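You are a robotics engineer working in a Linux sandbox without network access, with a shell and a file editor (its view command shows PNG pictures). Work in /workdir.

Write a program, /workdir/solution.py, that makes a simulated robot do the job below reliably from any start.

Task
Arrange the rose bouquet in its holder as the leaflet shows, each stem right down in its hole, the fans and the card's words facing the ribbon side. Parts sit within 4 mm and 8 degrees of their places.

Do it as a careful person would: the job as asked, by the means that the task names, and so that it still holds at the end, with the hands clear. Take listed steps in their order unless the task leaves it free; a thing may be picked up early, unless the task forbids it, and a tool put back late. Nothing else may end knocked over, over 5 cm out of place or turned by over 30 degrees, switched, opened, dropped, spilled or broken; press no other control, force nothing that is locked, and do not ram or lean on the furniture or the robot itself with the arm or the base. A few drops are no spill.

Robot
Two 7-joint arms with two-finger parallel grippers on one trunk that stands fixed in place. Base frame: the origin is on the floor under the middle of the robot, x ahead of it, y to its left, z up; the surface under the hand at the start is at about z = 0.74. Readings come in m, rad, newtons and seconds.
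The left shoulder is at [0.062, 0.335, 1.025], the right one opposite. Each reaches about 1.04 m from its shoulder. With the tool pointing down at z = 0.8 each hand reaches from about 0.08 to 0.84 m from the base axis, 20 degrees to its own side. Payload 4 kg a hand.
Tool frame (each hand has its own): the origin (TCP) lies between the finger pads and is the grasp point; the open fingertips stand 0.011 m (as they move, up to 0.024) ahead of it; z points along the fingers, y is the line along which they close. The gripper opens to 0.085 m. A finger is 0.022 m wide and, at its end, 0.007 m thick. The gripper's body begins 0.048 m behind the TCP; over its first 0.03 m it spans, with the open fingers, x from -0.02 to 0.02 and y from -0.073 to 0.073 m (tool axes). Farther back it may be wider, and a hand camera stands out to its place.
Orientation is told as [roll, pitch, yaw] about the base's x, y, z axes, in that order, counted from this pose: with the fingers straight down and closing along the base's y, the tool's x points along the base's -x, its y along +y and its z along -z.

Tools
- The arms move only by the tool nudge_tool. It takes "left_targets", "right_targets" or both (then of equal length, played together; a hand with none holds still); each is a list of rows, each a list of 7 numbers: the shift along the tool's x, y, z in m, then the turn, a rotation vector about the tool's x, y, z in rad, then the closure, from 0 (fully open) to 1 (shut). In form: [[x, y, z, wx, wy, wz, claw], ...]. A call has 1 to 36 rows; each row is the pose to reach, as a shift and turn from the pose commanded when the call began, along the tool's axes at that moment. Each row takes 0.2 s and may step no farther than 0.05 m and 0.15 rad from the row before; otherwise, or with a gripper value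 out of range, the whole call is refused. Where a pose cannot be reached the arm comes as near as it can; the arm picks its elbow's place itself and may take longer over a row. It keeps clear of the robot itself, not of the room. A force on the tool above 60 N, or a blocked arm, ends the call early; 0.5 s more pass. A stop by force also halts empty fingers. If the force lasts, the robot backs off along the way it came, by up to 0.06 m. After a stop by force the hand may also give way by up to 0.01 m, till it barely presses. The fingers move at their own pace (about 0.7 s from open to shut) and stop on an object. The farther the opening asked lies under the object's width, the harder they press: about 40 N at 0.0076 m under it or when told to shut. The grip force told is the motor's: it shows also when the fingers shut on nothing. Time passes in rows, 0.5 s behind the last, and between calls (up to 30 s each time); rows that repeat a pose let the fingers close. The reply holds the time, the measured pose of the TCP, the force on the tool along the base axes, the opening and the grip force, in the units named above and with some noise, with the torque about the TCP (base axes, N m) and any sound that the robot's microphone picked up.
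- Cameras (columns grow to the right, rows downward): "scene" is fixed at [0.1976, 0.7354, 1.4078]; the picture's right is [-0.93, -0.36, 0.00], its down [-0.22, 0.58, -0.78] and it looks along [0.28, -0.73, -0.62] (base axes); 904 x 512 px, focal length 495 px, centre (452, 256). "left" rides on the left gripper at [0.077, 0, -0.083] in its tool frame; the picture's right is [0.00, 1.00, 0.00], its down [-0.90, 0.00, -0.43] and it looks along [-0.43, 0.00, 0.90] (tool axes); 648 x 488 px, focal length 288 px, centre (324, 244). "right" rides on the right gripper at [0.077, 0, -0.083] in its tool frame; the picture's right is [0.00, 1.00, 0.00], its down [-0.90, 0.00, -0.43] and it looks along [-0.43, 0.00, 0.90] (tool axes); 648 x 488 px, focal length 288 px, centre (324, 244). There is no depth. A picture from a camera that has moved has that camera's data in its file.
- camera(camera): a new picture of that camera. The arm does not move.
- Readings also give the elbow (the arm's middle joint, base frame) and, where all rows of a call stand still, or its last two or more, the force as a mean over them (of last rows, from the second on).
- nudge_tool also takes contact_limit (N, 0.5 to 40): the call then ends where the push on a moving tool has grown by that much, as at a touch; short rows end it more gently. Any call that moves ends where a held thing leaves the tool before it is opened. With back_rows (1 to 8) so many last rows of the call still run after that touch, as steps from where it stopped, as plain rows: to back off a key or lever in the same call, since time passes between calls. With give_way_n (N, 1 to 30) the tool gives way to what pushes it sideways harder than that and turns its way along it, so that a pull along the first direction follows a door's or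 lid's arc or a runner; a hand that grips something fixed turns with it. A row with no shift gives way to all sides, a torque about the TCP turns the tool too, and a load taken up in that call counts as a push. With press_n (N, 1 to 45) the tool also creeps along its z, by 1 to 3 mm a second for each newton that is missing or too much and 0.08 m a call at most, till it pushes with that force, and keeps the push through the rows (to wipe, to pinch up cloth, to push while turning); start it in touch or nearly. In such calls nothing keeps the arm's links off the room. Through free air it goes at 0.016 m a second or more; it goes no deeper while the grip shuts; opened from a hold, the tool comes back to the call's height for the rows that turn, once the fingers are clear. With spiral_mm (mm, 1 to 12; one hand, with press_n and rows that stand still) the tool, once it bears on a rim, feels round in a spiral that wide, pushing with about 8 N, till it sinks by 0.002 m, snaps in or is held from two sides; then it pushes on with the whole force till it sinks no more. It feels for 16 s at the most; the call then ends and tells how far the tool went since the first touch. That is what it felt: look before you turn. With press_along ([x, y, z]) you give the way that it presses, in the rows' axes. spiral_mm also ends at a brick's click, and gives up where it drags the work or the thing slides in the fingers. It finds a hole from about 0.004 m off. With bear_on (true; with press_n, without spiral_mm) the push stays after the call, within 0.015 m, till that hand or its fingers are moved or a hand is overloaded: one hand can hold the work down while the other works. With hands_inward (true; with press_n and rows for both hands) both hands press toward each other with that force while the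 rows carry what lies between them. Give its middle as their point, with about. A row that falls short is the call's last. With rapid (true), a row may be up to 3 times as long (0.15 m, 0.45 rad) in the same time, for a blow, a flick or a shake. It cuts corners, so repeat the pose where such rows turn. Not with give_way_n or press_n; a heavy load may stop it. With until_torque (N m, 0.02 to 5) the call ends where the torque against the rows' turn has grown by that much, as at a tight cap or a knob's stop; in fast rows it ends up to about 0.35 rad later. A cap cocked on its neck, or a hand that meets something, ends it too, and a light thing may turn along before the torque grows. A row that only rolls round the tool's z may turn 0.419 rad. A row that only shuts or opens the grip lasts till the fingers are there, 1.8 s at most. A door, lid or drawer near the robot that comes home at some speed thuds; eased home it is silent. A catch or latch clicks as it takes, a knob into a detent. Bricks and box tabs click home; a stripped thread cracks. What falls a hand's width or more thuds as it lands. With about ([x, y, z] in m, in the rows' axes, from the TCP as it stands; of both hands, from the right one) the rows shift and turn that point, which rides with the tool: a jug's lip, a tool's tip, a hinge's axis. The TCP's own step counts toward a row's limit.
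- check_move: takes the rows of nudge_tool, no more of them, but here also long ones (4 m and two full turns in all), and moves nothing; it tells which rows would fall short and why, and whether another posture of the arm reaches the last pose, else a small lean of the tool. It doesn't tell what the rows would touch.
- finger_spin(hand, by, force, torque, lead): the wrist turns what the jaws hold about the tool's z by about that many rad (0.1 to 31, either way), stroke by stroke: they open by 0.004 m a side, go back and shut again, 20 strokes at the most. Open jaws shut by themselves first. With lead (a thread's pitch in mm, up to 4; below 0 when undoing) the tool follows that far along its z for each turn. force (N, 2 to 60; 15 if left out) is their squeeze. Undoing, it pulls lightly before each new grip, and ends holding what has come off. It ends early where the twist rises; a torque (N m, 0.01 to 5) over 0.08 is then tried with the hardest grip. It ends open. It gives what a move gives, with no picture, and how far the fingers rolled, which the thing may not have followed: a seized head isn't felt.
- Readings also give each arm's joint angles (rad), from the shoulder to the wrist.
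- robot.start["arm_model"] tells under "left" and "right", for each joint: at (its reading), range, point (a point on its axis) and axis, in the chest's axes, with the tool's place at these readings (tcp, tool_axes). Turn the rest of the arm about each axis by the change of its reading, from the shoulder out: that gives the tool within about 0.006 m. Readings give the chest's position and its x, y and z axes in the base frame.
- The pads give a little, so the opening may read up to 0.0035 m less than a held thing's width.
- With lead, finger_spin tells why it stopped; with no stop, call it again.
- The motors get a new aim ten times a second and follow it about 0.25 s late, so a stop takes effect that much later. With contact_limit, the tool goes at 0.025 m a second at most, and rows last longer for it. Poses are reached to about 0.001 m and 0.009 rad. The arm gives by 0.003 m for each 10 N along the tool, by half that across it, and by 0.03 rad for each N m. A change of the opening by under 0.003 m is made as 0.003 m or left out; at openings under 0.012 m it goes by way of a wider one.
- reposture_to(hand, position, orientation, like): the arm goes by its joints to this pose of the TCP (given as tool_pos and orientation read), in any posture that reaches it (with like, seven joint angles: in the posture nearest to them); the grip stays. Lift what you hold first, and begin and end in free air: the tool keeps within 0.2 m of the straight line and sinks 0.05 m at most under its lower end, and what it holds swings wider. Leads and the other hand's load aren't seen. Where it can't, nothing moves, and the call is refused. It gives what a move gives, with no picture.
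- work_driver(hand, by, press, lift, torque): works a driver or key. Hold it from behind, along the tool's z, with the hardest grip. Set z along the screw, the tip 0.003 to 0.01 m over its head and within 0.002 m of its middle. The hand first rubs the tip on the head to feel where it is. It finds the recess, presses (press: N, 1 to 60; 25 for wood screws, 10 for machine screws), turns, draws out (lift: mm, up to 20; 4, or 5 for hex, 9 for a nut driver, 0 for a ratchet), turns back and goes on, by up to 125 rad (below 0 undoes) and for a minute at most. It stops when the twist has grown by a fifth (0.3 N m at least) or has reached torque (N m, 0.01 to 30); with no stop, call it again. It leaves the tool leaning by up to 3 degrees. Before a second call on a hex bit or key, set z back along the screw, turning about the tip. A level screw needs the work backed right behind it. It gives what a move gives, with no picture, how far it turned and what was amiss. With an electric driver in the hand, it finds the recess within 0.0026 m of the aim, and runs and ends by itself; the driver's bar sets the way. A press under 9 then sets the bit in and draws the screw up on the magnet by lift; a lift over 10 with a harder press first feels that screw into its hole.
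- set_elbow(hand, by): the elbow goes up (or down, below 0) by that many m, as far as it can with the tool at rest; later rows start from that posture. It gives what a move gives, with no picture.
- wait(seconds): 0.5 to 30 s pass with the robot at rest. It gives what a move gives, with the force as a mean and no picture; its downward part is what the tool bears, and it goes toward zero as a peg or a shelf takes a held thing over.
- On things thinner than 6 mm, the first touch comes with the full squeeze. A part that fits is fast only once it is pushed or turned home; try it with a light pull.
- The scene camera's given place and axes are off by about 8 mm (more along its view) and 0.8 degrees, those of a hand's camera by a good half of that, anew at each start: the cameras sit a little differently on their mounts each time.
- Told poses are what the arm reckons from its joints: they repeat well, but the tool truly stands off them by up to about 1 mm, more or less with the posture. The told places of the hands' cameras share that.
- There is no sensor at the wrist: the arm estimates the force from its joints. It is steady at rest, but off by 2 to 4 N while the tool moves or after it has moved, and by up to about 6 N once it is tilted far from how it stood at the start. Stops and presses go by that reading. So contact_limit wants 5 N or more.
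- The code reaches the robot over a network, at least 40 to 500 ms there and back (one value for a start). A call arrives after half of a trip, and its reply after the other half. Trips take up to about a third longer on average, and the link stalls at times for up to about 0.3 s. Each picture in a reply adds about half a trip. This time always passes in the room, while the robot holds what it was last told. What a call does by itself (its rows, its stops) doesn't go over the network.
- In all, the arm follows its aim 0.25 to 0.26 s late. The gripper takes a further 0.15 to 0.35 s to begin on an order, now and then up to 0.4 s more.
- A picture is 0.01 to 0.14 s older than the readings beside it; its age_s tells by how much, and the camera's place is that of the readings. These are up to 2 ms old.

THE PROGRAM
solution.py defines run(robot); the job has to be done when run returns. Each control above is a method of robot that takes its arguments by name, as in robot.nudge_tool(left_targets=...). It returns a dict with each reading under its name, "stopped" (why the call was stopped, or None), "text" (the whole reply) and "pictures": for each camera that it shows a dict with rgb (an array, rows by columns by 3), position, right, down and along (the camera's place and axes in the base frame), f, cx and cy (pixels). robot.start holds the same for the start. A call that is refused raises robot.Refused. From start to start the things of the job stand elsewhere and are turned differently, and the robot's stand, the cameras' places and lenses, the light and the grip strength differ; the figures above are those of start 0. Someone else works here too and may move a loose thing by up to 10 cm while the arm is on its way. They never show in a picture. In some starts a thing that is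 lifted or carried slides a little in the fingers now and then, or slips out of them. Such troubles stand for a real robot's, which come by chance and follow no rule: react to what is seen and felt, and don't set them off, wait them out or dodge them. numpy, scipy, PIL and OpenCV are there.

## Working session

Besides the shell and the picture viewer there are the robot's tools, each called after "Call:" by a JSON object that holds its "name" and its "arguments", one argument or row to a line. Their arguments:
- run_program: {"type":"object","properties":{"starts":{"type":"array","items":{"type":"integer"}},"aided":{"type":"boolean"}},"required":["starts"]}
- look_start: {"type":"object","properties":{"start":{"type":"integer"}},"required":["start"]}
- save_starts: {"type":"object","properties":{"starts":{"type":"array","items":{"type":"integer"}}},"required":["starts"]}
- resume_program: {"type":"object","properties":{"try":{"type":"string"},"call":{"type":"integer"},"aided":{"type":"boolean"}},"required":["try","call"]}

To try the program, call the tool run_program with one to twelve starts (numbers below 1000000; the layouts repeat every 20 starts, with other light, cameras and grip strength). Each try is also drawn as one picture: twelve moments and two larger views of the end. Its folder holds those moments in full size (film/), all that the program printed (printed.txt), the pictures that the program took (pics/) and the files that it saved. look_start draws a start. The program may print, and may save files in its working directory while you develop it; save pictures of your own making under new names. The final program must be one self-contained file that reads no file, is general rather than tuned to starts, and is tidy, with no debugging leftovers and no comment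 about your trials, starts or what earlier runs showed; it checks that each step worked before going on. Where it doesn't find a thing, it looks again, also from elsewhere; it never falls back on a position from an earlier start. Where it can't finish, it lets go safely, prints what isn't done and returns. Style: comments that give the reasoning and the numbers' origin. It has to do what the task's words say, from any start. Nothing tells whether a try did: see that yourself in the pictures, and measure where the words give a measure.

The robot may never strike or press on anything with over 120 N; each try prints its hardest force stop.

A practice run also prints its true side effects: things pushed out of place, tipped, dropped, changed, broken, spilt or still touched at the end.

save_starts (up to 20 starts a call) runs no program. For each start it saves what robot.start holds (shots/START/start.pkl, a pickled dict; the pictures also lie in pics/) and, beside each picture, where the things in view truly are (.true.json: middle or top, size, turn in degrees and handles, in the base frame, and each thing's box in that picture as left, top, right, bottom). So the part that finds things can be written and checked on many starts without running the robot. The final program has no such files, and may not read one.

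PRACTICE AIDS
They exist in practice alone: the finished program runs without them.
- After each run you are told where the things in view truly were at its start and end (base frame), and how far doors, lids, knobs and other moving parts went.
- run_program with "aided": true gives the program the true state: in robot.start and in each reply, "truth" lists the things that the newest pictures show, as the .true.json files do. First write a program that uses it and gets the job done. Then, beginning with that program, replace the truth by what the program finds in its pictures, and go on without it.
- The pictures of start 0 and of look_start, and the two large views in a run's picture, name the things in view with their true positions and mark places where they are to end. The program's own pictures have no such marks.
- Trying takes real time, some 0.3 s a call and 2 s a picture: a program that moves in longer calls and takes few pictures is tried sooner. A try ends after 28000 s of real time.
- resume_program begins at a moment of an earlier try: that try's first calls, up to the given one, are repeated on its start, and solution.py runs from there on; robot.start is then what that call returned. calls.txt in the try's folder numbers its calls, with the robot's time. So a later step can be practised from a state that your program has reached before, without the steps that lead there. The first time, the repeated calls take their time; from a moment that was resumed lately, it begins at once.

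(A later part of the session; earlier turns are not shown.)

```bash
cd /workdir && cat src/a_base.py src/d_things.py
```

```text
"""Arranges the rose bouquet in its holder as the leaflet shows."""
import collections
import functools
import itertools
from dataclasses import dataclass, replace

import cv2
import numpy as np
from scipy import ndimage
from scipy.optimize import least_squares
from scipy.spatial.transform import Rotation
from scipy.stats import siegelslopes


# ----------------------------------------------------------------------------------------------
# Geometry. Lengths are in m, angles in rad; a pose is a 4 x 4 matrix in the base frame.
# ----------------------------------------------------------------------------------------------

X, Y, Z = np.eye(3)
DEG = np.pi / 180


def length(v):
    return np.sqrt(np.einsum("...i,...i->...", v, v))


def unit(v):
    v = np.asarray(v, float)
    return v / np.maximum(length(v), 1e-12)[..., None]


def heading(azimuth, slope=0.0):
    """The direction at this azimuth that rises by this slope."""
    return np.array([np.cos(azimuth) * np.cos(slope), np.sin(azimuth) * np.cos(slope), np.sin(slope)])


def sphere(count):
    """Directions spread evenly over all sides."""
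    steps = np.arange(count) + 0.5
    return heading(steps * np.pi * (3 - np.sqrt(5)), np.arcsin(1 - 2 * steps / count)).T


def turn(vectors):
    """Rotation matrices from rotation vectors."""
    vectors = np.asarray(vectors, float)
    return Rotation.from_rotvec(vectors.reshape(-1, 3)).as_matrix().reshape(vectors.shape + (3,))


def turn_vector(matrices):
    return Rotation.from_matrix(matrices).as_rotvec()


def frame(z, x=None):
    """Axes (as columns) with this z, and with x as near to the given one as can be."""
    z = unit(z)
    if x is None or length(np.cross(z, x)) < 1e-6:
        x = np.eye(3)[np.argmin(np.abs(z))]
    y = unit(np.cross(z, x))
    return np.stack([np.cross(y, z), y, z], 1)


def pose(position=(0, 0, 0), axes=np.eye(3)):
    position, axes = np.asarray(position, float), np.asarray(axes, float)
    matrix = np.zeros(np.broadcast_shapes(position.shape[:-1], axes.shape[:-2]) + (4, 4))
    matrix[..., :3, :3], matrix[..., :3, 3], matrix[..., 3, 3] = axes, position, 1
    return matrix


def spun(angle):
    """The pose that is turned by this angle about z."""
    return pose(axes=turn(np.multiply.outer(angle, Z)))


def shifted(poses, shift):
    return pose(poses[..., :3, 3] + shift, poses[..., :3, :3])


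def inverse(poses):
    return np.linalg.inv(poses)


def carry(poses, points):
    """Points given in the frame of each pose, seen from the base."""
    points = np.asarray(points, float)
    if points.ndim == 1:
        return poses[..., :3, :3] @ points + poses[..., :3, 3]
    return points @ np.swapaxes(poses[..., :3, :3], -1, -2) + poses[..., None, :3, 3]


def between(first, last, shares):
    """Poses on the straight way from one pose to another."""
    shares = np.asarray(shares, float)[:, None]
    twist = turn_vector(first[:3, :3].T @ last[:3, :3])
    return pose(first[:3, 3] + shares * (last[:3, 3] - first[:3, 3]), first[:3, :3] @ turn(shares * twist))


class Solid:
    """A box, or a cylinder about its z, that stands for a part of a thing or of the robot."""

    def __init__(self, place, half, is_round=False):
        self.place, self.half, self.is_round = place, np.asarray(half, float), is_round

    @staticmethod
    def box(x, y, z):
        low, high = np.sort(np.array([x, y, z], float), 1).T
        return Solid(pose((low + high) / 2), (high - low) / 2)

    @staticmethod
    def rod(radius, start, end):
        start, end = (np.multiply(Z, p) if np.isscalar(p) else np.asarray(p, float) for p in (start, end))
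        return Solid(pose((start + end) / 2, frame(end - start)), [radius, radius, length(end - start) / 2], True)

    def at(self, place):
        return Solid(place @ self.place, self.half, self.is_round)

    def grown(self, by):
        return Solid(self.place, np.maximum(self.half + by, 0.0005), self.is_round)

    def distance(self, points):
        """How far the points lie outside; below zero inside."""
        local = np.abs((points - self.place[:3, 3]) @ self.place[:3, :3])
        if self.is_round:
            out = np.stack([np.hypot(local[..., 0], local[..., 1]), local[..., 2]], -1) - self.half[1:]
        else:
            out = local - self.half
        return length(np.maximum(out, 0)) + np.minimum(out.max(-1), 0)

    def skin(self, spacing):
        """Points on the surface, about this far apart."""
        lines = [np.linspace(-1, 1, int(np.ceil(2 * h / spacing)) + 1) for h in self.half]
        grid = np.stack(np.meshgrid(*lines), -1).reshape(-1, 3)
        grid = grid[np.abs(grid).max(1) == 1]
        if self.is_round:
            grid[:, :2] = unit(grid[:, :2]) * np.abs(grid[:, :2]).max(1, keepdims=True)
        return carry(self.place, grid * self.half)

    def hides(self, eye, points):
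        """Whether the solid, taken as a box, lies on the sight line from the eye to each point."""
        axes = self.place[:3, :3]
        start, way = (eye - self.place[:3, 3]) @ axes, (points - eye) @ axes + 1e-12
        half = self.half * ([0.85, 0.85, 1] if self.is_round else 1)
        a, b = (-half - start) / way, (half - start) / way
        enter, leave = np.minimum(a, b).max(-1), np.maximum(a, b).min(-1)
        return (enter < leave) & (enter < 1) & (leave > 0)


def clearance(points, solids, enough=0.05):
    """The least distance from each set of points (last but one axis) to the solids, up to `enough`."""
    least = np.full(points.shape[:-2], float(enough))
    low, high = points.min(-2), points.max(-2)
    middle, radius = (low + high) / 2, length(high - low) / 2
    for solid in solids:
        near = solid.distance(middle) - radius < least
        if near.any():
            least[near] = np.minimum(least[near], solid.distance(points[near]).min(-1))
    return least


# ----------------------------------------------------------------------------------------------
# The things of the job. Their sizes were measured in close pictures from the hands' cameras.
# ----------------------------------------------------------------------------------------------

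TABLE, BOARD = 0.740, 0.748          # the table's top, and that of the boards that the parts come on


def lattice(x, y, z):
    return np.stack(np.meshgrid(x, y, z, indexing="ij"), -1).reshape(-1, 3)


def sleeve(radius, low, high, rings, around=6):
    """Points that wind round the z axis."""
    angles = np.arange(rings * around) * (2 * np.pi / around + 0.1)
    return np.column_stack([radius * np.cos(angles), radius * np.sin(angles), np.linspace(low, high, len(angles))])


def outline(corners, spacing):
    """Points along the closed line through these corners."""
    corners = np.asarray(corners, float)
    return np.vstack([np.linspace(a, b, int(length(b - a) / spacing) + 1, endpoint=False)
                      for a, b in zip(corners, np.roll(corners, -1, 0))])


@dataclass(eq=False)
class Grip:
    """A way to hold a part."""
    place: np.ndarray      # the tool's pose in the part's frame
    width: float           # the part's width there
    cost: float
    final: bool            # whether the part can be set into the holder with it

    @property
    def opening(self):
        """5 mm to spare on each side covers the error of a close look."""
        return np.clip(self.width + 0.010, 0.016, FULL_OPENING)

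    @property
    def release(self):
        """Fingers that let go are centred on the part and need less room."""
        return np.clip(self.width + 0.006, 0.013, FULL_OPENING)


def grips(height, width, slants, reaches, final, flips=(0,), cost=0.0):
    """Grips across the part's y at a point of its z. The tool comes from above, slanted about that y
    by so many degrees, and the fingertips reach so far past the point; the first reach is the best."""
    found = []
    for slant, (rank, reach), flip in itertools.product(slants, enumerate(reaches), flips):
        axes = turn(flip * Z) @ turn(slant * DEG * Y) @ TOOL_AT_REST
        place = pose(height * Z + axes[:, 2] * (reach - fingertip(width)), axes)
        found.append(Grip(place, width, cost + 0.4 * rank + final * abs(slant) / 50, final))
    return found


def stick_grips(height, slants):
    """For the card or a fan that lies flat. A corner of each pad goes down to the table beside the
    stick, at this height. Only a hand that slants toward the top can stand it up."""
    found = []
    for slant in both_ways(*slants):
        rise, run = np.sin(abs(slant) * DEG), np.cos(slant * DEG)
        reach = (STEM / 2 - 0.011 * abs(run)) / rise
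        found += grips(height + reach * run - 0.011 * rise * np.sign(run), STEM, [slant], [reach], False, (np.pi / 2, -np.pi / 2))
    return found


def sheet_grips(heights, asides, width):
    """By the faces, from above, at each height with its slants. The first height is the best: the deeper the
    grip, the farther the sheet can slide before it is lost. Off its middle the fingers may get past a sprig."""
    return [replace(grip, place=shifted(grip.place, aside * X)) for rank, (height, slants) in enumerate(heights.items())
            for aside in asides for grip in grips(height, width, both_ways(*slants), (0.011,), True, (0, np.pi), 0.8 * rank + 40 * abs(aside))]


def both_ways(*slants):
    return sorted({sign * slant for slant in slants for sign in (-1, 1)})


@dataclass(eq=False)
class Bed:
    """A way to put a part down on a spot of the table whose x points at the shoulder."""
    release: np.ndarray    # its pose when the fingers open
    rest: np.ndarray       # and when it has settled
    cost: float


@dataclass(eq=False)
class Mark:
    """Points of a thing that have a colour; with a weight below zero, points that don't have it."""
    colour: str
    weight: float
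    points: np.ndarray
    flat: bool = False     # they lie on a sheet across the thing's y


@dataclass(eq=False)
class Kind:
    """A sort of thing, in its own frame."""
    name: str
    solids: list           # the room that it takes
    marks: list            # its looks
    colours: set           # all the colours that it may show
    middle: np.ndarray     # the point that a fit turns it about
    grips: list = ()
    turns: tuple = (0,)    # the turns about its z that leave it the same
    size: float = 0.0      # its length along z
    bare: float = 0.0      # how much of that is bare stem
    beds: list = ()
    sure: float = 0.35     # the score that tells it from what only looks like it


@dataclass(eq=False)
class Thing:
    kind: Kind
    place: np.ndarray
    score: float = 1.0     # how well the last pictures of it agreed, from -1 to 1
    standing: bool = False  # whether its stem is in a hole
    laid: int = 0          # how often the robot has laid it down

    @property
    def middle(self):
        return carry(self.place, self.kind.middle)

    @property
    def certain(self):
        return self.score > self.kind.sure

    @property
    def axis(self):
        return self.place[:3, 2]

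    def solids(self, place=None):
        return [solid.at(self.place if place is None else place) for solid in self.kind.solids]


# Whatever has a stem has its origin at the stem's tip and its z along the stem. The card and the
# fans face along their -y.
ALL_ROUND = tuple(np.arange(24) * 15 * DEG)
STEM = 0.0047


def flower_beds(size, thickness, lying):
    """For a flower that lies with its axis so many degrees off the upright. The wrist comes at it best
    if its head points 70 degrees beside the shoulder. Where the hand is in the way, one end is set
    down and the other falls."""
    def on_table(tilt):
        axes = turn(tilt * DEG * Y)
        lowest = min(-STEM / 2, 0.8 * size * axes[2, 2] - thickness / 2 * axes[0, 2], size * axes[2, 2] - thickness / 3)
        return pose([-size / 2, 0, -lowest], axes)

    return [Bed(spun(aside * DEG) @ on_table(lying + off), spun(aside * DEG) @ on_table(lying), abs(abs(aside) - 70) / 60 + abs(off) / 15)
            for aside in both_ways(20, 45, 70, 95) for off in (0, -20, -45, 20)]


def rose(colour):
    head = np.vstack([sleeve(radius, s, s, 1, 9) @ turn(100 * s * Z) for s, radius in
                      ((0.080, 0.011), (0.086, 0.0155), (0.093, 0.0175), (0.100, 0.018), (0.106, 0.0145), (0.094, 0.007))])
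    return Kind(f"{colour} rose",
                [Solid.rod(0.0025, 0, 0.047), Solid.rod(0.015, 0.047, 0.076), Solid.rod(0.0205, 0.076, 0.108)],
                [Mark(colour, 1, head), Mark("green", 1, sleeve(0, 0.003, 0.05, 3)), Mark("green", 0.5, sleeve(0.006, 0.054, 0.070, 2)),
                 Mark("green", 0.3, sleeve(0, 0.002, 0.009, 1, 3)), Mark("green", -0.3, sleeve(0, -0.010, -0.003, 1, 3))],
                {colour, "crimson", "green", "sage"}, 0.094 * Z, turns=ALL_ROUND, size=0.108, bare=0.045,
                beds=flower_beds(0.108, 0.041, 80),
                grips=grips(0.094, 0.041, both_ways(0, 15, 30, 40, 50, 60), (0.014, 0.009, 0.004), True)
                + grips(0.094, 0.041, both_ways(75, 90, 110, 130), (0.012, 0.007), False)
                + grips(0.030, STEM, both_ways(90, 103), (0.006, 0.004), False, cost=0.5)
                + grips(0.022, STEM, both_ways(60, 77, 120, 135, 150), (0.005, 0.001), False, cost=0.5))


RED, PINK, WHITE = ROSES = rose("red"), rose("pink"), rose("white")

EUCALYPTUS = Kind("eucalyptus sprig", [Solid.rod(0.0025, 0, 0.064), Solid.rod(0.015, 0.064, 0.158)],
                  [Mark("green", 1, sleeve(0, 0.04, 0.153, 6)), Mark("green", 0.5, sleeve(0, 0.003, 0.04, 2)),
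                   Mark("sage", 1, sleeve(0.005, 0.066, 0.154, 8)), Mark("green", -0.3, sleeve(0.011, 0.005, 0.055, 3)),
                   Mark("green", -0.2, np.outer([-0.010, -0.007, -0.004, 0.163, 0.166, 0.169], Z))],
                  {"green", "sage"}, 0.110 * Z, turns=ALL_ROUND, size=0.158, bare=0.064,
                  beds=flower_beds(0.158, 0.030, 92),
                  # Its round leaves hold well only in pads that run along them, so it is rather taken by the stem.
                  grips=grips(0.136, 0.029, [0], (0.011,), True)
                  + grips(0.045, STEM, both_ways(62, 70, 78), (0.006,), True, cost=-0.4)
                  + grips(0.035, STEM, both_ways(45, 53), (0.005,), True, cost=0.5)
                  + grips(0.136, 0.031, both_ways(15), (0.011,), True, cost=1)
                  + grips(0.136, 0.033, both_ways(30, 45, 60), (0.011,), True, cost=6)
                  + [grip for height in (0.02, 0.045) for grip in grips(height, STEM, both_ways(65, 90, 115), (0.006, 0.003), False, cost=0.3)]
                  + [grip for height in (0.085, 0.11, 0.13) for grip in grips(height, 0.034, both_ways(65, 90, 115), (0.012, 0.008), False, cost=2.5)])

# The card and the fans can be laid flat only when they are held by the stick. Else, as a last resort,
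# they are let go with their tips on the table.
SHEET_BEDS = [Bed(place, place, abs(abs(aside) - 60) / 60) for aside in both_ways(0, 30, 60, 90) for face in (-90, 90)
              for place in [spun(aside * DEG) @ pose([-0.085, 0, 0.003], turn(90 * DEG * Y)) @ spun(face * DEG)]]
SHEET_BEDS += [Bed(spun(aside), spun(aside), 8) for aside in np.arange(4) * np.pi / 2]

# The card is blank between its words and the line that frames them.
CARD_MARGIN = [[x, 0, z] for x, z in ((-0.0225, 0.1255), (0.0225, 0.1255), (0.0225, 0.1545), (-0.0225, 0.1545))]
CARD = Kind("card", [Solid.rod(0.0025, 0, 0.12), Solid.box((-0.028, 0.028), (-0.002, 0.002), (0.12, 0.16))],
            [Mark("white", 1, outline(CARD_MARGIN, 0.005), True), Mark("gold", 0.5, sleeve(0, 0.025, 0.115, 3)),
             Mark("gold", -0.5, lattice([-0.007, 0.007], 0, np.linspace(0.025, 0.11, 9)))],
            {"white", "gold", "pink", "crimson"}, 0.14 * Z, size=0.160, bare=0.12, beds=SHEET_BEDS,
            grips=sheet_grips({0.138: (0, 15, 30, 45), 0.147: (0, 15, 30, 45, 60)}, [0], 0.002)
            + stick_grips(0.05, (50, 60, 68, 85, 110)) + stick_grips(0.1, (50, 68, 85, 110, 130)))


def fan_points(radii, angles):
    """Points on the fan's leaf, which spreads from 43 mm up its stick."""
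    radii, angles = (grid.ravel() for grid in np.meshgrid(radii, np.multiply(angles, DEG)))
    return np.column_stack([radii * np.sin(angles), 0 * radii, 0.043 + radii * np.cos(angles)])


FAN = Kind("fan", [Solid.rod(0.0025, 0, 0.05)] + [Solid.box((-half, half), (-0.004, 0.004), z) for half, z in
                                                  ((0.018, (0.043, 0.085)), (0.038, (0.085, 0.13)), (0.060, (0.13, 0.19)))],
           [Mark("crimson", 1, fan_points(np.linspace(0.015, 0.13, 8), [-20, -10, 0, 10, 20]), True),
            Mark("gold", 0.7, fan_points([0.143], np.linspace(-22, 22, 15)), True)],
           {"crimson", "gold", "red", "pink"}, 0.13 * Z, size=0.190, bare=0.043, sure=0.6, beds=SHEET_BEDS,
           grips=sheet_grips({0.149: (0, 15), 0.161: (0, 15, 30), 0.174: (0, 15, 30, 45)}, both_ways(0, 0.015), 0.004)
           + stick_grips(0.039, (50, 60, 68, 85)) + stick_grips(0.018, (110, 130)))
SHEETS = CARD, FAN


def strip(name, height):
    """A foam strip: its origin is in the middle of its top, its x along it.

    To set it in, the fingers take only its top 14 mm, since the strip in the next bay is no more than
    20 mm lower. One that has toppled is taken by another face and stood on its end, where the
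    fingers can get at its top.
    """
    middle, half = -height / 2 * Z, np.array([0.104, 0.022, height / 2])
    section = lattice(0, [-0.02, 0.02], [-0.002, 0.002 - height])
    edges = [np.linspace(-0.102 * X, 0.102 * X, 18) + corner for corner in section]
    edges += [outline(section[[0, 1, 3, 2]], 0.012) + end * X for end in (-0.102, 0.102)]
    found = []
    for quarter, slant, along in itertools.product(range(4), both_ways(0, 15, 30, 45, 60), both_ways(0, 0.02, 0.04, 0.06, 0.085)):
        if slant * along > 0 if abs(slant) >= 45 else quarter == 0:     # a hand that slants far leans outward
            face = pose(middle + along * X, turn(quarter * np.pi / 2 * X))
            depths = np.array([0.022] if quarter else [0.014, 0.011])
            reaches = (depths - 0.011 * np.sin(abs(slant) * DEG)) / np.cos(slant * DEG)
            for grip in grips(half[2 - quarter % 2], 2 * half[1 + quarter % 2], [slant], reaches, quarter == 0):
                cost = 15 * abs(along) if grip.final else 2 + 15 * abs(abs(along) - 0.06)
                found.append(replace(grip, place=face @ grip.place, cost=grip.cost + cost))
    upright = [(spun(yaw * DEG) @ pose(height * Z), 0) for yaw in range(0, 180, 30)]
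    on_end = [(spun(aside * DEG) @ pose(0.104 * Z - middle[2] * X, turn(90 * DEG * Y)), 1.5) for aside in both_ways(0, 35, 70, 105)]
    return Kind(name, [Solid(pose(middle), half)], [Mark("green", 1, np.vstack(edges))], {"green", "sage"}, 0 * Z,
                turns=(0, np.pi), size=height, sure=0.6, grips=found,
                beds=[Bed(place, place, cost) for place, cost in upright + on_end])


LOW, MEDIUM, TALL = STRIPS = strip("low strip", 0.044), strip("medium strip", 0.064), strip("tall strip", 0.084)
STRIP_HOLES = {LOW: [-0.052, 0, 0.052], MEDIUM: [-0.078, -0.026, 0.026, 0.078], TALL: [-0.090, -0.046, 0, 0.046, 0.090]}

# The holder's origin is on the table under its middle; the ribbon is on its -y side. Its sides
# slope up from the low front to the high back, behind which the fans' sockets stand.
HOLDER_FLOOR = 0.006
BAYS = {LOW: -0.057, MEDIUM: -0.008, TALL: 0.041}
STRIP_DEPTHS = {LOW: 0.037, MEDIUM: 0.050, TALL: 0.064}      # how far the rim rises beside each bay
SOCKETS = np.array([[-0.066, 0.075, 0.070], [0.066, 0.075, 0.070]])


def holder_rim(out, down=0.0):
    """Points this far outside the inner edge of the holder's gold rim."""
    x, front, back = 0.1045 + out, -0.0792 - out, 0.0632 + out
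    return outline([[-x, front, 0.0305], [x, front, 0.0305], [x, back, 0.0685], [-x, back, 0.0685]], 0.012) - down * Z


HOLDER = Kind("holder",
              [Solid.box((-0.1085, 0.1085), y, (0, top)) for y, top in (((-0.088, -0.079), 0.032), ((0.063, 0.068), 0.070))]
              + [Solid.box((side * 0.1045, side * 0.1085), y, (0, top)) for side in (-1, 1) for y, top in
                 (((-0.080, -0.033), 0.043), ((-0.033, 0.016), 0.056), ((0.016, 0.064), 0.069))]
              + [Solid.rod(0.008, socket * [1, 1, 0.3], socket) for socket in SOCKETS]
              + [Solid.box((-0.1085, 0.1085), (-0.08, 0.064), (0, HOLDER_FLOOR))],
              [Mark("crimson", 1, holder_rim(-0.0014)), Mark("crimson", -1, holder_rim(0.0014)), Mark("gold", 0.4, holder_rim(0.0018)),
               Mark("crimson", 0.4, holder_rim(-0.003, 0.012)), Mark("crimson", -0.3, holder_rim(0.008, -0.003)),
               Mark("gold", 0.1, np.vstack([sleeve(0.0055, 0, 0, 1) + socket for socket in SOCKETS]))],
              {"crimson", "gold", "red", "pink", "white"}, 0.04 * Z)

# The rack's origin is on the table under its middle; its four rails run along its y. The stems
# go through the rails and stand on the board.
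RAIL_X = np.array([-0.11625, -0.03875, 0.03875, 0.11625])
RACK_HOLES = lattice(RAIL_X, [-0.078, 0, 0.078], BOARD - TABLE)
RACK = Kind("rack", [Solid.box((x - 0.012, x + 0.012), (-0.09, 0.09), (0, 0.030)) for x in RAIL_X]
            + [Solid.box((-0.145, 0.145), (-0.112, 0.112), (0, BOARD - TABLE))],
            [Mark("pine", 1, lattice(np.add.outer(RAIL_X, [-0.009, 0.009]).ravel(), np.linspace(-0.087, 0.087, 9), 0.030)),
             Mark("pine", -1, lattice(np.linspace(-0.0775, 0.0775, 3), np.linspace(-0.1, 0.1, 7), 0.008)),
             Mark("pine", 0.3, lattice(RAIL_X, [-0.086, 0.086], 0.030)), Mark("pine", -0.3, lattice(RAIL_X, [-0.098, 0.098], 0.030))], set(), 0 * Z)

# The block that a fan stands in at first, in that fan's frame.
FAN_STAND = Solid.box((-0.016, 0.016), (-0.016, 0.016), (-0.008, 0.029))

# The leaflet's origin is in the middle of its lower edge; it leans back along its x by 30 degrees.
LEAFLET_FACE = pose(axes=turn(30 * DEG * Y))
LEAFLET = Kind("leaflet", [Solid.box((0, 0.004), (-0.212, 0.212), (0, 0.307)).at(LEAFLET_FACE),
                           Solid.box((0, 0.197), (-0.212, 0.212), (0, 0.004))],
               [Mark("wood", sign, carry(LEAFLET_FACE, points)) for sign, gap in ((-1, -0.004), (1, 0.005)) for points in
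                (lattice(0, np.linspace(-0.2, 0.2, 20), 0) - gap * np.array([0.5, 0, 0.9]),
                 lattice(0, [-0.21 - gap, 0.21 + gap], np.linspace(0.005, 0.15, 10)))],
               {"white", "green", "sage", "red", "pink", "crimson", "gold"}, 0 * Z)
# Its lowest row of panels, against which parts may lean, is blank but for two pictures.
LEAFLET_PRINT = [Solid.box((0, 0.001), y, z).at(LEAFLET_FACE) for y, z in
                 (((-0.212, 0.212), (0.098, 0.307)), ((0.066, 0.139), (0.012, 0.092)), ((-0.149, -0.053), (0.012, 0.084)))]

# The table's origin is its near right corner. Walls stand behind it and on its right; from a hand's
# height up they are taken as 30 mm nearer, for the sake of the arm's bulging joints. Its top is taken
# to go on beyond its free edges, so that no hand gets under it.
TABLE_DEPTH, TABLE_WIDTH = 0.825, 1.55
WALLS = [wall for nearer, up in ((0, -0.2), (0.03, 0.11)) for wall in
         (Solid.box((TABLE_DEPTH - nearer, 1.5), (-1, 2), (up, 2)), Solid.box((-1, 1.5), (-1, 0.01 + nearer), (up, 2)))]
TABLE_TOP = Kind("table", [Solid.box((-0.2, TABLE_DEPTH), (0, TABLE_WIDTH + 0.2), (-0.2, 0))] + WALLS,
                 [Mark("wood", np.sign(inside), points) for inside in (0.008, -0.008) for points in
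                  (lattice(inside, np.linspace(0.05, 1.2, 20), 0), lattice(np.linspace(0.05, 0.6, 20), inside, 0))],
                 set(), 0.6 * Y)


# ----------------------------------------------------------------------------------------------
# The leaflet's arrangement
# ----------------------------------------------------------------------------------------------

@dataclass(eq=False)
class Slot:
    """The place of one part in the holder."""
    step: int
    name: str
    kind: Kind
    mouth: np.ndarray      # in the holder's frame: a hole's mouth, or the middle of a strip's top
    depth: float = 0.0     # of the hole
    foam: "Slot" = None    # the slot of the strip that the hole is in
    part: Thing = None
    in_rack: bool = False  # a hole of the rack, in the rack's frame, for a part that is in the way


FOAM_DEPTH, SOCKET_DEPTH, RACK_DEPTH = 0.036, 0.030, 0.022      # as felt with a stem


def arrangement():
    """The slots in the leaflet's order. Within its step for the back row the roses come first: the
    hand could not reach down to them beside the taller sprigs."""
    tops = {kind: np.array([0, BAYS[kind], HOLDER_FLOOR + kind.size]) for kind in STRIPS}
    slots = [Slot(step, kind.name, kind, tops[kind]) for step, kind in enumerate(STRIPS)]
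    rows = {LOW: ("front", [(3, PINK), (3, WHITE), (3, PINK)]),
            MEDIUM: ("middle", [(4, RED), (4, WHITE), (4, WHITE), (4, RED)]),
            TALL: ("back", [(6, EUCALYPTUS), (5, RED), (7, CARD), (5, RED), (6, EUCALYPTUS)])}
    for foam, (row, parts) in rows.items():
        for number, (x, (step, kind)) in enumerate(zip(STRIP_HOLES[foam], parts), 1):
            slots.append(Slot(step, f"{kind.name} in hole {number} of the {row} row", kind, tops[foam] + x * X,
                              FOAM_DEPTH, slots[STRIPS.index(foam)]))
    slots += [Slot(8, f"fan in socket {number}", FAN, socket, SOCKET_DEPTH) for number, socket in enumerate(SOCKETS, 1)]
    return sorted(slots, key=lambda slot: slot.step)
```

```bash
cd /workdir && cat src/h_plan.py src/i_hands.py
```

```text
# ----------------------------------------------------------------------------------------------
# Choosing the part, the arm and the grip
# ----------------------------------------------------------------------------------------------

APPROACH = 0.06       # the fingers come and go along their own line over this distance
HOVER = 0.03          # a part begins its way down this far over what stands round its place
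EASY = 1.2            # a plan of this cost is taken without a search for a better one
GROPE = 0.004         # so much lower than it is seen, the ground under a lying part may be felt for
ENTERED = 0.015       # a stem that is this deep is in its hole, and not just in the rim
SLACKS = 0, 0.004, 0.009
DETOUR = 2.5          # the cost of laying a flower down and gripping it anew


@dataclass(eq=False)
class Visit:
    """The tool's pose at a thing, with the straight ways to it and away from it."""
    tool: np.ndarray
    way_in: np.ndarray     # from that pose to where the way in begins
    way_out: np.ndarray
    posture: np.ndarray    # where the way in begins
    opening: float
    cost: float


@dataclass(eq=False)
class Plan:
    arm: Arm
    part: Thing
    grip: Grip
    pick: Visit
    slot: Slot             # None if the part is only to be laid down where it can be gripped better
    cost: float


def cheapest(plans):
    return min(filter(None, plans), key=lambda plan: plan.cost, default=None)


def skin_gaps(skins, tools, solids, enough):
    return np.min([clearance(carry(tools, skin), solids, enough) for skin in skins], 0)


def assess(arm, tools, way_in, way_out, opening, solids):
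    """What it costs to visit each of these poses, and the postures to begin with. Poses that are out
    of reach, or that leave too little room, cost infinitely much."""
    costs, postures = np.zeros(len(tools)), np.zeros((len(tools), 7))
    ways = [np.broadcast_to(way, (len(tools), 3)) for way in (way_in, way_out)]
    wrists = carry(tools, -0.31 * Z)
    chosen = np.flatnonzero((tools[:, 2, 2] < -0.15) & (length(wrists - arm.shoulder) < 0.74))
    near = [solid for solid in solids if len(chosen) and solid.distance(tools[chosen, :3, 3]).min() < 0.42]
    # The fingers need 1 mm and would like 6; the hand, farther from what was looked at, 5 and 15.
    for skins, least, ample in ((finger_skins(opening), 0.001, 0.006), (HAND_SKINS, 0.005, 0.015)):
        gaps = np.full(len(tools), ample)
        for shift in [0 * ways[0]] + [share * way for way in ways for share in (0.15, 0.4, 0.7, 1)]:
            if len(chosen):
                gaps[chosen] = np.minimum(gaps[chosen], skin_gaps(skins, shifted(tools, shift)[chosen], near, ample))
                chosen = chosen[gaps[chosen] > least]
        costs += 1.5 * ((ample - gaps) / (ample - least)) ** 2
    if len(chosen):
        postures[chosen], reached = arm.solve(shifted(tools, ways[0])[chosen])
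        chosen = chosen[reached]
    angles = postures.copy()
    for shift in (0 * ways[0], ways[1]):
        if len(chosen):
            ends, reached = arm.converge(shifted(tools, shift)[chosen], angles[chosen], 10)
            room = clearance(arm.link_points(ends), solids, 0.1) - LINK_RADIUS
            sound = reached & (room > 0.01) & (np.abs(ends - angles[chosen]).max(1) < 0.7)
            angles[chosen] = ends
            # A wrist that is nearly straight, or an elbow, makes the joints race in a straight move.
            costs[chosen] += ramp(np.abs(ends[:, 5]), 0.5, 0.15) + 0.3 * ramp(ends[:, 3], 0.7, 0.4)
            chosen = chosen[sound]
    costs += 0.1 * np.abs(postures[:, 4]) + 0.03 * np.abs(postures[:, 6]) + 0.5 * (postures[:, 5] < 0)
    return np.where(np.isin(np.arange(len(tools)), chosen), costs, np.inf), postures


def best_visits(arm, grips, tools, way_in, way_out, openings, solids, surcharge=0.0):
    """The best visit with each grip, of its row of tool poses. A way of None leads along the fingers."""
    visits = {}
    ways = [-APPROACH * tools[..., :3, 2] if way is None else np.broadcast_to(way, tools.shape[:2] + (3,))
            for way in (way_in, way_out)]
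    for opening in sorted(set(openings)):
        rows = np.flatnonzero(np.equal(openings, opening))
        costs, postures = assess(arm, tools[rows].reshape(-1, 4, 4), *(way[rows].reshape(-1, 3) for way in ways), opening, solids)
        costs = costs.reshape(len(rows), -1) + np.broadcast_to(surcharge, tools.shape[:2])[rows]
        for row, cost, posture in zip(rows, costs, postures.reshape(len(rows), -1, 7)):
            best = np.argmin(cost)
            if np.isfinite(cost[best]):
                visits[grips[row]] = Visit(tools[row, best], ways[0][row, best], ways[1][row, best], posture[best], opening, cost[best])
    return visits


def way_up(part, firm, yielding):
    """The shift that takes the part out from among its neighbours, and a cost for brushing them. From
    under something it is drawn out along its own length."""
    if part.standing or part.kind in STRIPS:
        return 0.07 * Z, 0.0
    shifts = 0.07 * unit([Z + lean * heading(azimuth) for lean in (0, 0.5, 1) for azimuth in np.arange(8) * np.pi / 4])
    shifts = np.vstack([shifts, np.outer([-0.1, 0.1], unit(part.axis * [1, 1, 0])) + 0.015 * Z])
    skin = np.vstack([solid.skin(0.006) for solid in part.solids()])
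    points = skin + shifts[:, None, None] * np.linspace(0.15, 1, 12)[:, None, None]
    firm = [solid.grown(0.004) for solid in firm if solid.distance(skin).min() > -0.004 and solid.skin(1)[:, 2].max() > BOARD + 0.03]
    onward = points[:, -1:] + np.outer(np.linspace(0, 0.1, 12), Z)[:, None]
    costs = (100 * (0.003 - clearance(points, yielding, 0.003)).mean(1) + 4 * length(shifts[:, :2])
             - 500 * (clearance(points, firm, 0) + clearance(onward, firm, 0)).mean(1))
    return shifts[np.argmin(costs)], costs.min()


class Planner:
    def __init__(self, cell):
        self.cell, self.scene = cell, cell.scene
        self.failures = []     # tool poses at which a pick came to nothing
        self.slack = 0.0       # by how much the hand may nudge other parts aside; the other margins shrink with it

    def obstacles(self, part=None):
        """The solids round a part: the firm ones, and those that yield, since they lie loose or have play in their holes."""
        others = [other for other in self.scene.parts() if other is not part and other.kind not in STRIPS]
        return self.scene.solids(part, *others), [solid.grown(-self.slack) for other in others for solid in other.solids()]

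    def picks(self, arm, part, grips):
        firm, yielding = self.obstacles(part)
        lift, brush = way_up(part, firm, yielding)
        if not part.standing and part.kind not in STRIPS:
            # The fingers may go down until they feel what the part lies on, which may not be known.
            firm = [solid.at(pose(-GROPE * Z)) if solid.skin(1)[:, 2].max() < BOARD + 0.001 else solid for solid in firm]
            lowest = min(solid.skin(0.01)[:, 2].min() for solid in part.solids())
            firm.append(Solid.rod(0.03, [*part.middle[:2], TABLE - 0.01], [*part.middle[:2], lowest - GROPE]))
            firm = [solid.grown(-self.slack / 3) if solid.skin(1)[:, 2].max() > BOARD else solid for solid in firm]
        solids = firm + yielding
        tools = part.place @ spun(np.array(part.kind.turns)) @ np.array([grip.place for grip in grips])[:, None]
        surcharge = np.full(tools.shape[:2], brush)
        for failure in self.failures:
            alike = np.einsum("...ij,ij->...", tools[..., :3, 1:3], failure[:3, 1:3]) / 2
            surcharge += ramp(alike, 0.85, 1) * (length(tools[..., :3, 3] - failure[:3, 3]) < 0.015)
        return best_visits(arm, grips, tools, None, lift, [grip.opening - 0.4 * self.slack for grip in grips], solids, surcharge)

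    def seats(self, arm, slot, grips, holds, hover):
        """Visits to a slot, for the part held in these ways."""
        goal, solids = self.scene.goal(slot), sum(self.obstacles(), [])
        turns = np.arange(12) * np.pi / 6 if slot.in_rack else np.array(slot.kind.turns)
        tools = goal @ spun(turns) @ inverse(np.array(holds))[:, None]
        surcharge = 0.0
        if slot.depth:        # a stem that is held low down is let go before it is home
            fingers = carry(tools, lattice([-0.011, 0.011], 0, fingertip(0)))[..., 2].min(-1)
            early = np.maximum(goal[2, 3] + slot.depth + 0.004 - fingers, 0)
            tools, surcharge = shifted(tools, early[..., None] * Z), np.where(early < slot.depth - ENTERED, 0, np.inf)
        lowest = goal[2, 3] - (0 if slot.depth else slot.kind.size)
        tops = [part.place[2, 3] + part.kind.size - 10 * self.slack for part in self.scene.parts()
                if part.kind in ROSES and part.standing and length(part.middle - goal[:3, 3]) < 0.2]
        rise = max(tops + [TABLE + 0.075, lowest + slot.depth]) + hover - self.slack - lowest
        return best_visits(arm, grips, tools, rise * Z, None, [grip.release for grip in grips], solids, surcharge)

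    def prospects(self, arm, slot, grips=None):
        """The same for these grips, or all that may be taken, with some reach to spare: no part sits just as planned."""
        grips = grips or [grip for grip in slot.kind.grips if grip.final or slot.in_rack]
        return self.seats(arm, slot, grips, [inverse(grip.place) for grip in grips], HOVER + 0.01)

    def seat(self, arm, slot):
        """The visit to a slot with the load as it is held, or None."""
        for self.slack in SLACKS:
            visit = self.seats(arm, slot, [arm.grip], [arm.hold], HOVER).get(arm.grip)
            if visit:
                break
        self.slack = 0.0
        return visit

    def nearer_first(self, point, arms=None):
        return sorted(arms or (self.cell.left, self.cell.right), key=lambda arm: length(arm.shoulder - point))

    def plans(self, parts, slots, arms=None):
        """For each of the parts the best way to take it straight to one of the slots, or None."""
        seats = {}
        for part in parts:
            options = []
            for arm in self.nearer_first(part.middle, arms) if slots else ():
                picks = self.picks(arm, part, [grip for grip in part.kind.grips if grip.final or slots[0].in_rack])
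                for slot in [slot for slot in slots if picks and slot.kind is part.kind]:
                    if (arm, slot) not in seats:
                        seats[arm, slot] = self.prospects(arm, slot, list(picks) if len(parts) == 1 else None)
                    # A row is best filled from its middle, so that one side is always free.
                    options += [Plan(arm, part, grip, picks[grip], slot, grip.cost + picks[grip].cost + seat.cost + 5 * abs(slot.mouth[0]))
                                for grip, seat in seats[arm, slot].items() if grip in picks]
                if options and cheapest(options).cost < EASY:
                    break
            yield cheapest(options)

    def direct(self, parts, slots, arms=None):
        """The best of these plans, or None."""
        best = None
        for plan in self.plans(parts, slots, arms):
            best = cheapest([best, plan])
            if best and best.cost < EASY:
                break
        return best

    def beds(self, arm, kind, grip, hold, near):
        """Visits that put a part down on the open table, each with the pose that it then lies in."""
        table, holder = self.scene.table, self.scene.holder
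        spots = carry(table.place, lattice(np.arange(0.11, 0.6, 0.03), np.arange(0.16, 1.4, 0.03), 0))
        things = self.scene.solids(table) + table.solids()[1:] + [Solid.rod(0.17, *carry(holder.place, np.outer([0, 0.1], Z)))]
        rooms = clearance(spots[:, None] + 0.06 * Z, things, 0.15)
        costs = length(spots - near) + 2 * np.abs(length((spots - arm.shoulder)[:, :2]) - 0.5) - 8 * rooms
        solids, skins = self.scene.solids(), [solid.skin(0.02) for solid in kind.solids]
        for _ in range(5):
            spot = spots[np.argmin(costs)]
            costs[length(spots - spot) < 0.08] = np.inf
            place = pose(spot) @ spun(np.arctan2(*(arm.shoulder - spot)[1::-1]))
            releases, rests = (place @ np.array([getattr(bed, name) for bed in kind.beds]) for name in ("release", "rest"))
            gaps = skin_gaps(skins, rests, things, 0.04)
            surcharge = [bed.cost for bed in kind.beds] + np.where(gaps > 0.01, 2 * ramp(gaps, 0.04, 0.01), np.inf)
            tools = shifted(releases[:, None] @ spun(np.array(kind.turns)) @ inverse(hold), 0.002 * Z)
            visits = best_visits(arm, range(len(tools)), tools, 0.05 * Z, None, [grip.release] * len(tools), solids, surcharge[:, None])
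            for number in sorted(visits, key=lambda number: visits[number].cost)[:3]:
                yield visits[number], Thing(kind, rests[number])

    def bed(self, arm, near):
        """The best of these for the load: one from which it can go straight to its slot, or a sheet to the rack."""
        best = np.inf, None, None
        for visit, part in self.beds(arm, arm.load.kind, arm.grip, arm.hold, near):
            onward = self.direct([part], (self.scene.parking if part.kind in SHEETS else self.scene.next_slots)(part.kind))
            best = min(best, (visit.cost + (onward.cost if onward else 10), visit, part), key=lambda option: option[0])
            if best[0] < DETOUR + 1:
                break
        return best[1:]

    def parking(self, part):
        """The holes of the rack in which a part could be stood, to be gripped anew. For a flower they must lead on."""
        holes = self.scene.parking(part.kind) if part.kind.bare else []
        if part.kind in SHEETS:
            return holes
        onward = self.plans([Thing(part.kind, self.scene.goal(hole), standing=True) for hole in holes], self.scene.next_slots(part.kind))
        return [hole for hole, plan in zip(holes, onward) if plan and plan.cost < DETOUR + 1]

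    def laying(self, part, arms):
        """The best way to lay a part on the open table, or None."""
        plans = [Plan(arm, part, grip, pick, None, grip.cost + pick.cost + 2 * rank)
                 for rank, arm in enumerate(self.nearer_first(part.middle - 0.1 * Y, arms))
                 for grip, pick in self.picks(arm, part, part.kind.grips).items()]
        best = None
        # A flower that is held from its top can't be laid flat.
        for plan in sorted(plans, key=lambda plan: plan.cost + 2 * (part.kind not in STRIPS and abs(plan.grip.place[2, 2]) > 0.8))[:8]:
            if not best or plan.cost < best.cost - 0.5:
                visit, _ = next(self.beds(plan.arm, part.kind, plan.grip, inverse(plan.grip.place), part.middle), (None, None))
                if visit and (not best or plan.cost + visit.cost < best.cost):
                    best = replace(plan, cost=plan.cost + visit.cost)
        return best

    def detour(self, part, arms):
        """The best way to move a part to where it can be gripped better, or is out of the way; or None.
        The rack is for what stands already, can't be laid down, or has been laid down to no avail. It is
        also the only place where a fallen sheet can be gripped by its faces again."""
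        if part.kind in SHEETS:
            plan = self.direct([part], self.parking(part), arms) or (None if part.standing else self.laying(part, arms))
        else:
            plan = self.laying(part, arms)
            if part.laid or part.standing or not plan:
                plan = plan and replace(plan, cost=plan.cost + DETOUR * part.laid + part.standing)
                plan = cheapest([plan, self.direct([part], self.parking(part), arms)])
        return plan and replace(plan, cost=plan.cost + DETOUR * (1 + part.laid))

    def choose(self, parts, slots, arms=None):
        """The next move toward filling one of the slots with one of the parts, or None."""
        def gap(other):
            return clearance(np.vstack([solid.skin(0.02) for part in parts for solid in part.solids()])[None], other.solids(), 1)[0]

        plan = None
        for self.slack in SLACKS if parts else ():
            plan = self.direct(sorted(parts, key=lambda part: not part.standing), slots, arms)
            if not plan and not any(self.prospects(arm, slot) for arm in self.nearer_first(parts[0].middle) for slot in slots):
                continue       # the slots are hemmed in, and no detour of a part would change that
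            if not plan or plan.cost > DETOUR + 1:
                plan = cheapest([plan] + [self.detour(part, arms) for part in parts])
            if not plan:
                # None of them can be gripped, so what is nearest to them is taken away.
                others = [other for other in self.scene.loose if other not in parts and other.laid < 2 and gap(other) < 0.08]
                plan = next(filter(None, (self.detour(other, arms) for other in sorted(others, key=gap))), None)
            if plan:
                break
        self.slack = 0.0
        return plan

    def station(self, arm, watcher, raised):
        """Where to show the load to the other hand's camera, with nothing between them: four tool poses
        a quarter turn apart, the posture for the first of them, and the watcher's posture."""
        kind, side, solids = arm.load.kind, np.sign(arm.shoulder[1]), self.scene.solids()
        load = np.vstack([solid.skin(0.02) for solid in arm.load.solids(arm.hold)])
        swept = [Solid.rod(length(load[:, :2]).max() + 0.02, 0, load[:, 2].max()), Solid.rod(0.09, -0.08, 0.02), Solid.rod(0.125, -0.17, -0.08)]
        swept_skin = np.vstack([solid.skin(0.03) for solid in swept])
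        # A part that slips out should neither roll over the table's edge nor fall into the bouquet.
        edge = self.scene.table.place[0, 3]
        ahead = max(edge + 0.13, 0.38) + np.arange(0, 0.22, 0.03)
        raised += 0.06 * (kind is FAN)      # its pale stick must not be seen against the table
        heights = TABLE + 0.13 + raised + load[:, 2].max() + np.arange(0, 0.16, 0.025)
        spots = pose(lattice(ahead, side * np.arange(0.1, 0.45, 0.05), heights), TOOL_AT_REST)
        spots = spots[clearance(carry(spots, swept_skin), solids, 0.03) > 0.02]
        gaps = spots[:, 0, 3] - edge, length((spots[:, :3, 3] - self.scene.holder.middle)[:, :2])
        costs = 3 * spots[:, 2, 3] + 2 * np.maximum(0.3 - np.array(gaps), 0).sum(0) + length(spots[:, :2, 3] - [0.5, 0.25 * side]) / 2
        for spot in spots[np.argsort(costs)[::7][:40]]:
            tip, target = (carry(spot, carry(arm.hold, along * Z)[2] * Z) for along in (0, min(kind.bare / 2, 0.04)))
            azimuth = np.arctan2(*(watcher.shoulder + 0.2 * X - target)[1::-1])
            blocked = solids + [solid.at(spot) for solid in swept + HAND_SOLIDS[-1:]]
            lookout = self.cell.viewpoint(watcher, target, azimuth, 2 * DEG, 0.25, blocked)
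            if lookout is None:
                continue
            # Seen end on, a slanting stem would hide behind its head: it is shown at 45 degrees to the sight line.
            eye = carry(watcher.forward(lookout)[0][0], CAMERA_PLACE)
            sight = unit((eye - target) * [1, 1, 0])
            wide = length(arm.hold[:2, 3]) + 0.03
            stems = tip + lattice(np.linspace(-wide, wide, 7), 0, [-0.015, 0.01, 0.04]) @ frame(Z, np.cross(Z, sight)).T
            if any(solid.grown(0.005).hides(eye, stems).any() for solid in solids):
                continue
            places = shifted(spot, np.outer([-0.024, -0.008, 0.008, 0.024], np.cross(Z, sight)))
            postures = arm.converge(places, self.cell.resting_posture(arm), 30)[0]
            postures[:, 6] = np.sign(arm.angles[6] or 1) * np.array([3, 1, -1, -3]) * np.pi / 4
            facing = arm.forward(postures[0])[0][0, :3, 0]
            offset = np.arctan2(np.cross(sight, facing)[2], sight @ facing) % (np.pi / 2) - np.pi / 4
            postures[:, 6] += np.clip(offset, -0.4, 0.4) * -np.sign(arm.forward(postures[0])[2][0, 6, 2])
            tools = arm.forward(postures)[0]
            if (length(tools[:, :3, 3] - places[:, :3, 3]) < 0.002).all():
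                return tools, postures[0], lookout
        raise Setback(f"no place to look at the {kind.name} in the hand")


# ----------------------------------------------------------------------------------------------
# Handling one part
# ----------------------------------------------------------------------------------------------

HOME = 0.005           # a part that is stopped this near the bottom has reached it
GIVE = 0.012           # the arm and the pads give by so much before a touch is felt
CREEP = 0.0012         # per row: a stop comes 0.25 s late, and each further mm pushes with 3 N more


def ring(radius, count):
    return [radius * heading(2 * np.pi * n / count) for n in range(count)]


class Hands:
    def __init__(self, cell, planner):
        self.cell, self.scene, self.planner = cell, cell.scene, planner

    def check_load(self, arm):
        if not arm.holds_something():
            raise Surprise(f"the {arm.load.kind.name} is no longer in the {arm.side} hand")

    def feel(self, arm, goal, last=0.012):
        """Goes straight to a pose, slowly over the last stretch, and stops at a touch. Returns how far short it ends."""
        way = arm.tool[:3, 3] - goal[:3, 3]
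        stopped = length(way) > last + 0.002 and arm.glide(shifted(goal, last * unit(way)), 0.004, contact_limit=TOUCH)
        stopped = stopped or arm.glide(goal, 1.5 * CREEP, contact_limit=TOUCH)
        return length(arm.tool[:3, 3] - goal[:3, 3]) if stopped else 0.0

    def pick(self, plan):
        arm, part, grip, visit = plan.arm, plan.part, plan.grip, plan.pick
        arm.set_opening(visit.opening)
        self.cell.begin(arm, visit)
        arm.glide(shifted(visit.tool, visit.way_in))
        present = self.scene.still_there(part, self.cell.snap(arm))
        part.score = 0         # whatever happens from here on may shift it
        if not present:
            raise Setback(f"the {part.kind.name} is no longer where it was seen")
        short, fault = self.feel(arm, visit.tool), "the fingers met something on their way to"
        if short < GROPE + 0.001:
            arm.glide(shifted(arm.tool, unit(visit.way_in) * 0.001 * (short > 0)))
            arm.set_opening(0)
            # Foam gives by half, and so do the leaves of a sprig.
            held = arm.holds_something() and 0.35 * grip.width < arm.width < grip.width + 0.004
            fault = None if held else f"the fingers shut to {arm.width * 1000:.0f} mm on"
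        if fault:
            arm.set_opening(visit.opening)
            arm.glide(shifted(arm.tool, visit.way_in), 0.01)
            self.planner.failures.append(visit.tool)
            raise Setback(f"{fault} the {part.kind.name}")
        self.scene.loose.remove(part)
        arm.load, arm.grip, arm.hold = part, grip, inverse(grip.place)
        arm.glide(shifted(arm.tool, visit.way_out), 0.005)
        self.check_load(arm)

    def gauge_strip(self, arm):
        view = self.cell.snap(arm)
        view.told = inverse(arm.tool) @ view.told
        found = find_held_strip(view, arm.load.kind, inverse(arm.grip.place))
        if not found.certain:
            raise Setback(f"the holes of the {arm.load.kind.name} are not to be seen in the hand")
        arm.hold = found.place

    def gauge_stem(self, arm, raised):
        """Measures how the stem sits in the fingers.

        The other hand's camera stands still while the wrist spins in quarter turns, so its own error
        cancels. The hand steps aside each time: the stem is what differs between the pictures.
        """
        kind, watcher = arm.load.kind, self.cell.other(arm)
        tools, posture, lookout = self.planner.station(arm, watcher, raised)
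        self.cell.travel(arm, posture)
        self.cell.travel(watcher, lookout, make_way=False)
        views = []
        for tool in tools:
            arm.glide(tool)
            self.check_load(arm)
            view = self.cell.snap(watcher)
            view.told = inverse(arm.tool) @ view.told
            views.append(view)
        contrast = 0.27 if kind is FAN else 0.45      # a fan's stick is of pale wood
        found = Survey(views, change_evidence(views, contrast)).find_held(kind, arm.grip)
        if not found.certain:
            raise Setback(f"the stem of the {kind.name} is not to be seen in the hand")
        arm.hold = found.place

    def let_go(self, arm, visit):
        part, arm.load = arm.load, None
        arm.set_opening(visit.opening)
        arm.glide(shifted(arm.tool, visit.way_out), 0.006)
        return part

    def sink(self, arm, slot, down, early):
        """Lowers the load from just over its slot until the bottom is felt, or to so far short of it.
        Returns False if it has met the rim instead."""
        def held_up(goal, above, stride, limit):
            return arm.glide(shifted(down, goal * Z), stride, contact_limit=limit) and (arm.tool - down)[2, 3] > above

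        # Foam is soft: a stem that has missed its hole may sink 23 mm into it before a touch is felt.
        inside = max(early, slot.depth - (0.024 if slot.foam else ENTERED)) if slot.depth else HOME
        if held_up(inside, inside, CREEP, TOUCH):
            return False
        if not early and held_up(-GIVE, HOME, 1.5 * CREEP, TOUCH + 1):      # it rubs in its hole
            held_up(-GIVE, HOME, CREEP, 2 * TOUCH)
        return True

    def seat(self, arm, slot, visit):
        """Sets the load into its slot. Where it meets the rim, it is lifted and tried a little aside:
        sliding it over the foam would turn it in the fingers."""
        base = self.scene.base(slot)
        self.cell.begin(arm, visit)
        self.check_load(arm)
        if self.scene.follow(Survey([self.cell.snap(arm)]), base):
            raise Setback(f"the {base.kind.name} is no longer where it was seen")
        planned = visit.tool @ arm.hold
        place = pose(self.scene.goal(slot)[:3, 3], planned[:3, :3])
        early = round((planned - place)[2, 3], 3)
        over = ((slot.depth or STRIP_DEPTHS[slot.kind]) + 0.007) * Z
        for number, aside in enumerate([0 * Z] + (ring(0.003, 6) if slot.depth else ring(0.002, 4))):
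            if not slot.depth:
                self.gauge_strip(arm)
            down = place @ pose(aside) @ inverse(arm.hold)
            if not number and self.feel(arm, shifted(down, over), 0) > 0.005:
                break
            arm.glide(shifted(down, over))
            entered = self.sink(arm, slot, down, early)
            self.check_load(arm)
            if entered:
                arm.glide(shifted(arm.tool, 0.001 * Z))
                return replace(self.let_go(arm, visit), place=place, standing=True, score=1.0)
            arm.glide(shifted(arm.tool, (over - (arm.tool - down)[:3, 3]) * Z), 0.004)
        arm.glide(shifted(visit.tool, visit.way_in), 0.005)
        raise Setback(f"the {slot.name} did not go down")

    def lay_down(self, arm, near):
        visit, lying = self.planner.bed(arm, near)
        if not visit:
            raise Setback(f"no place to lay the {arm.load.kind.name} down")
        self.cell.begin(arm, visit)
        self.check_load(arm)
        self.feel(arm, shifted(visit.tool, -0.002 * Z), 0.02)
        return replace(lying, laid=self.let_go(arm, visit).laid)
```

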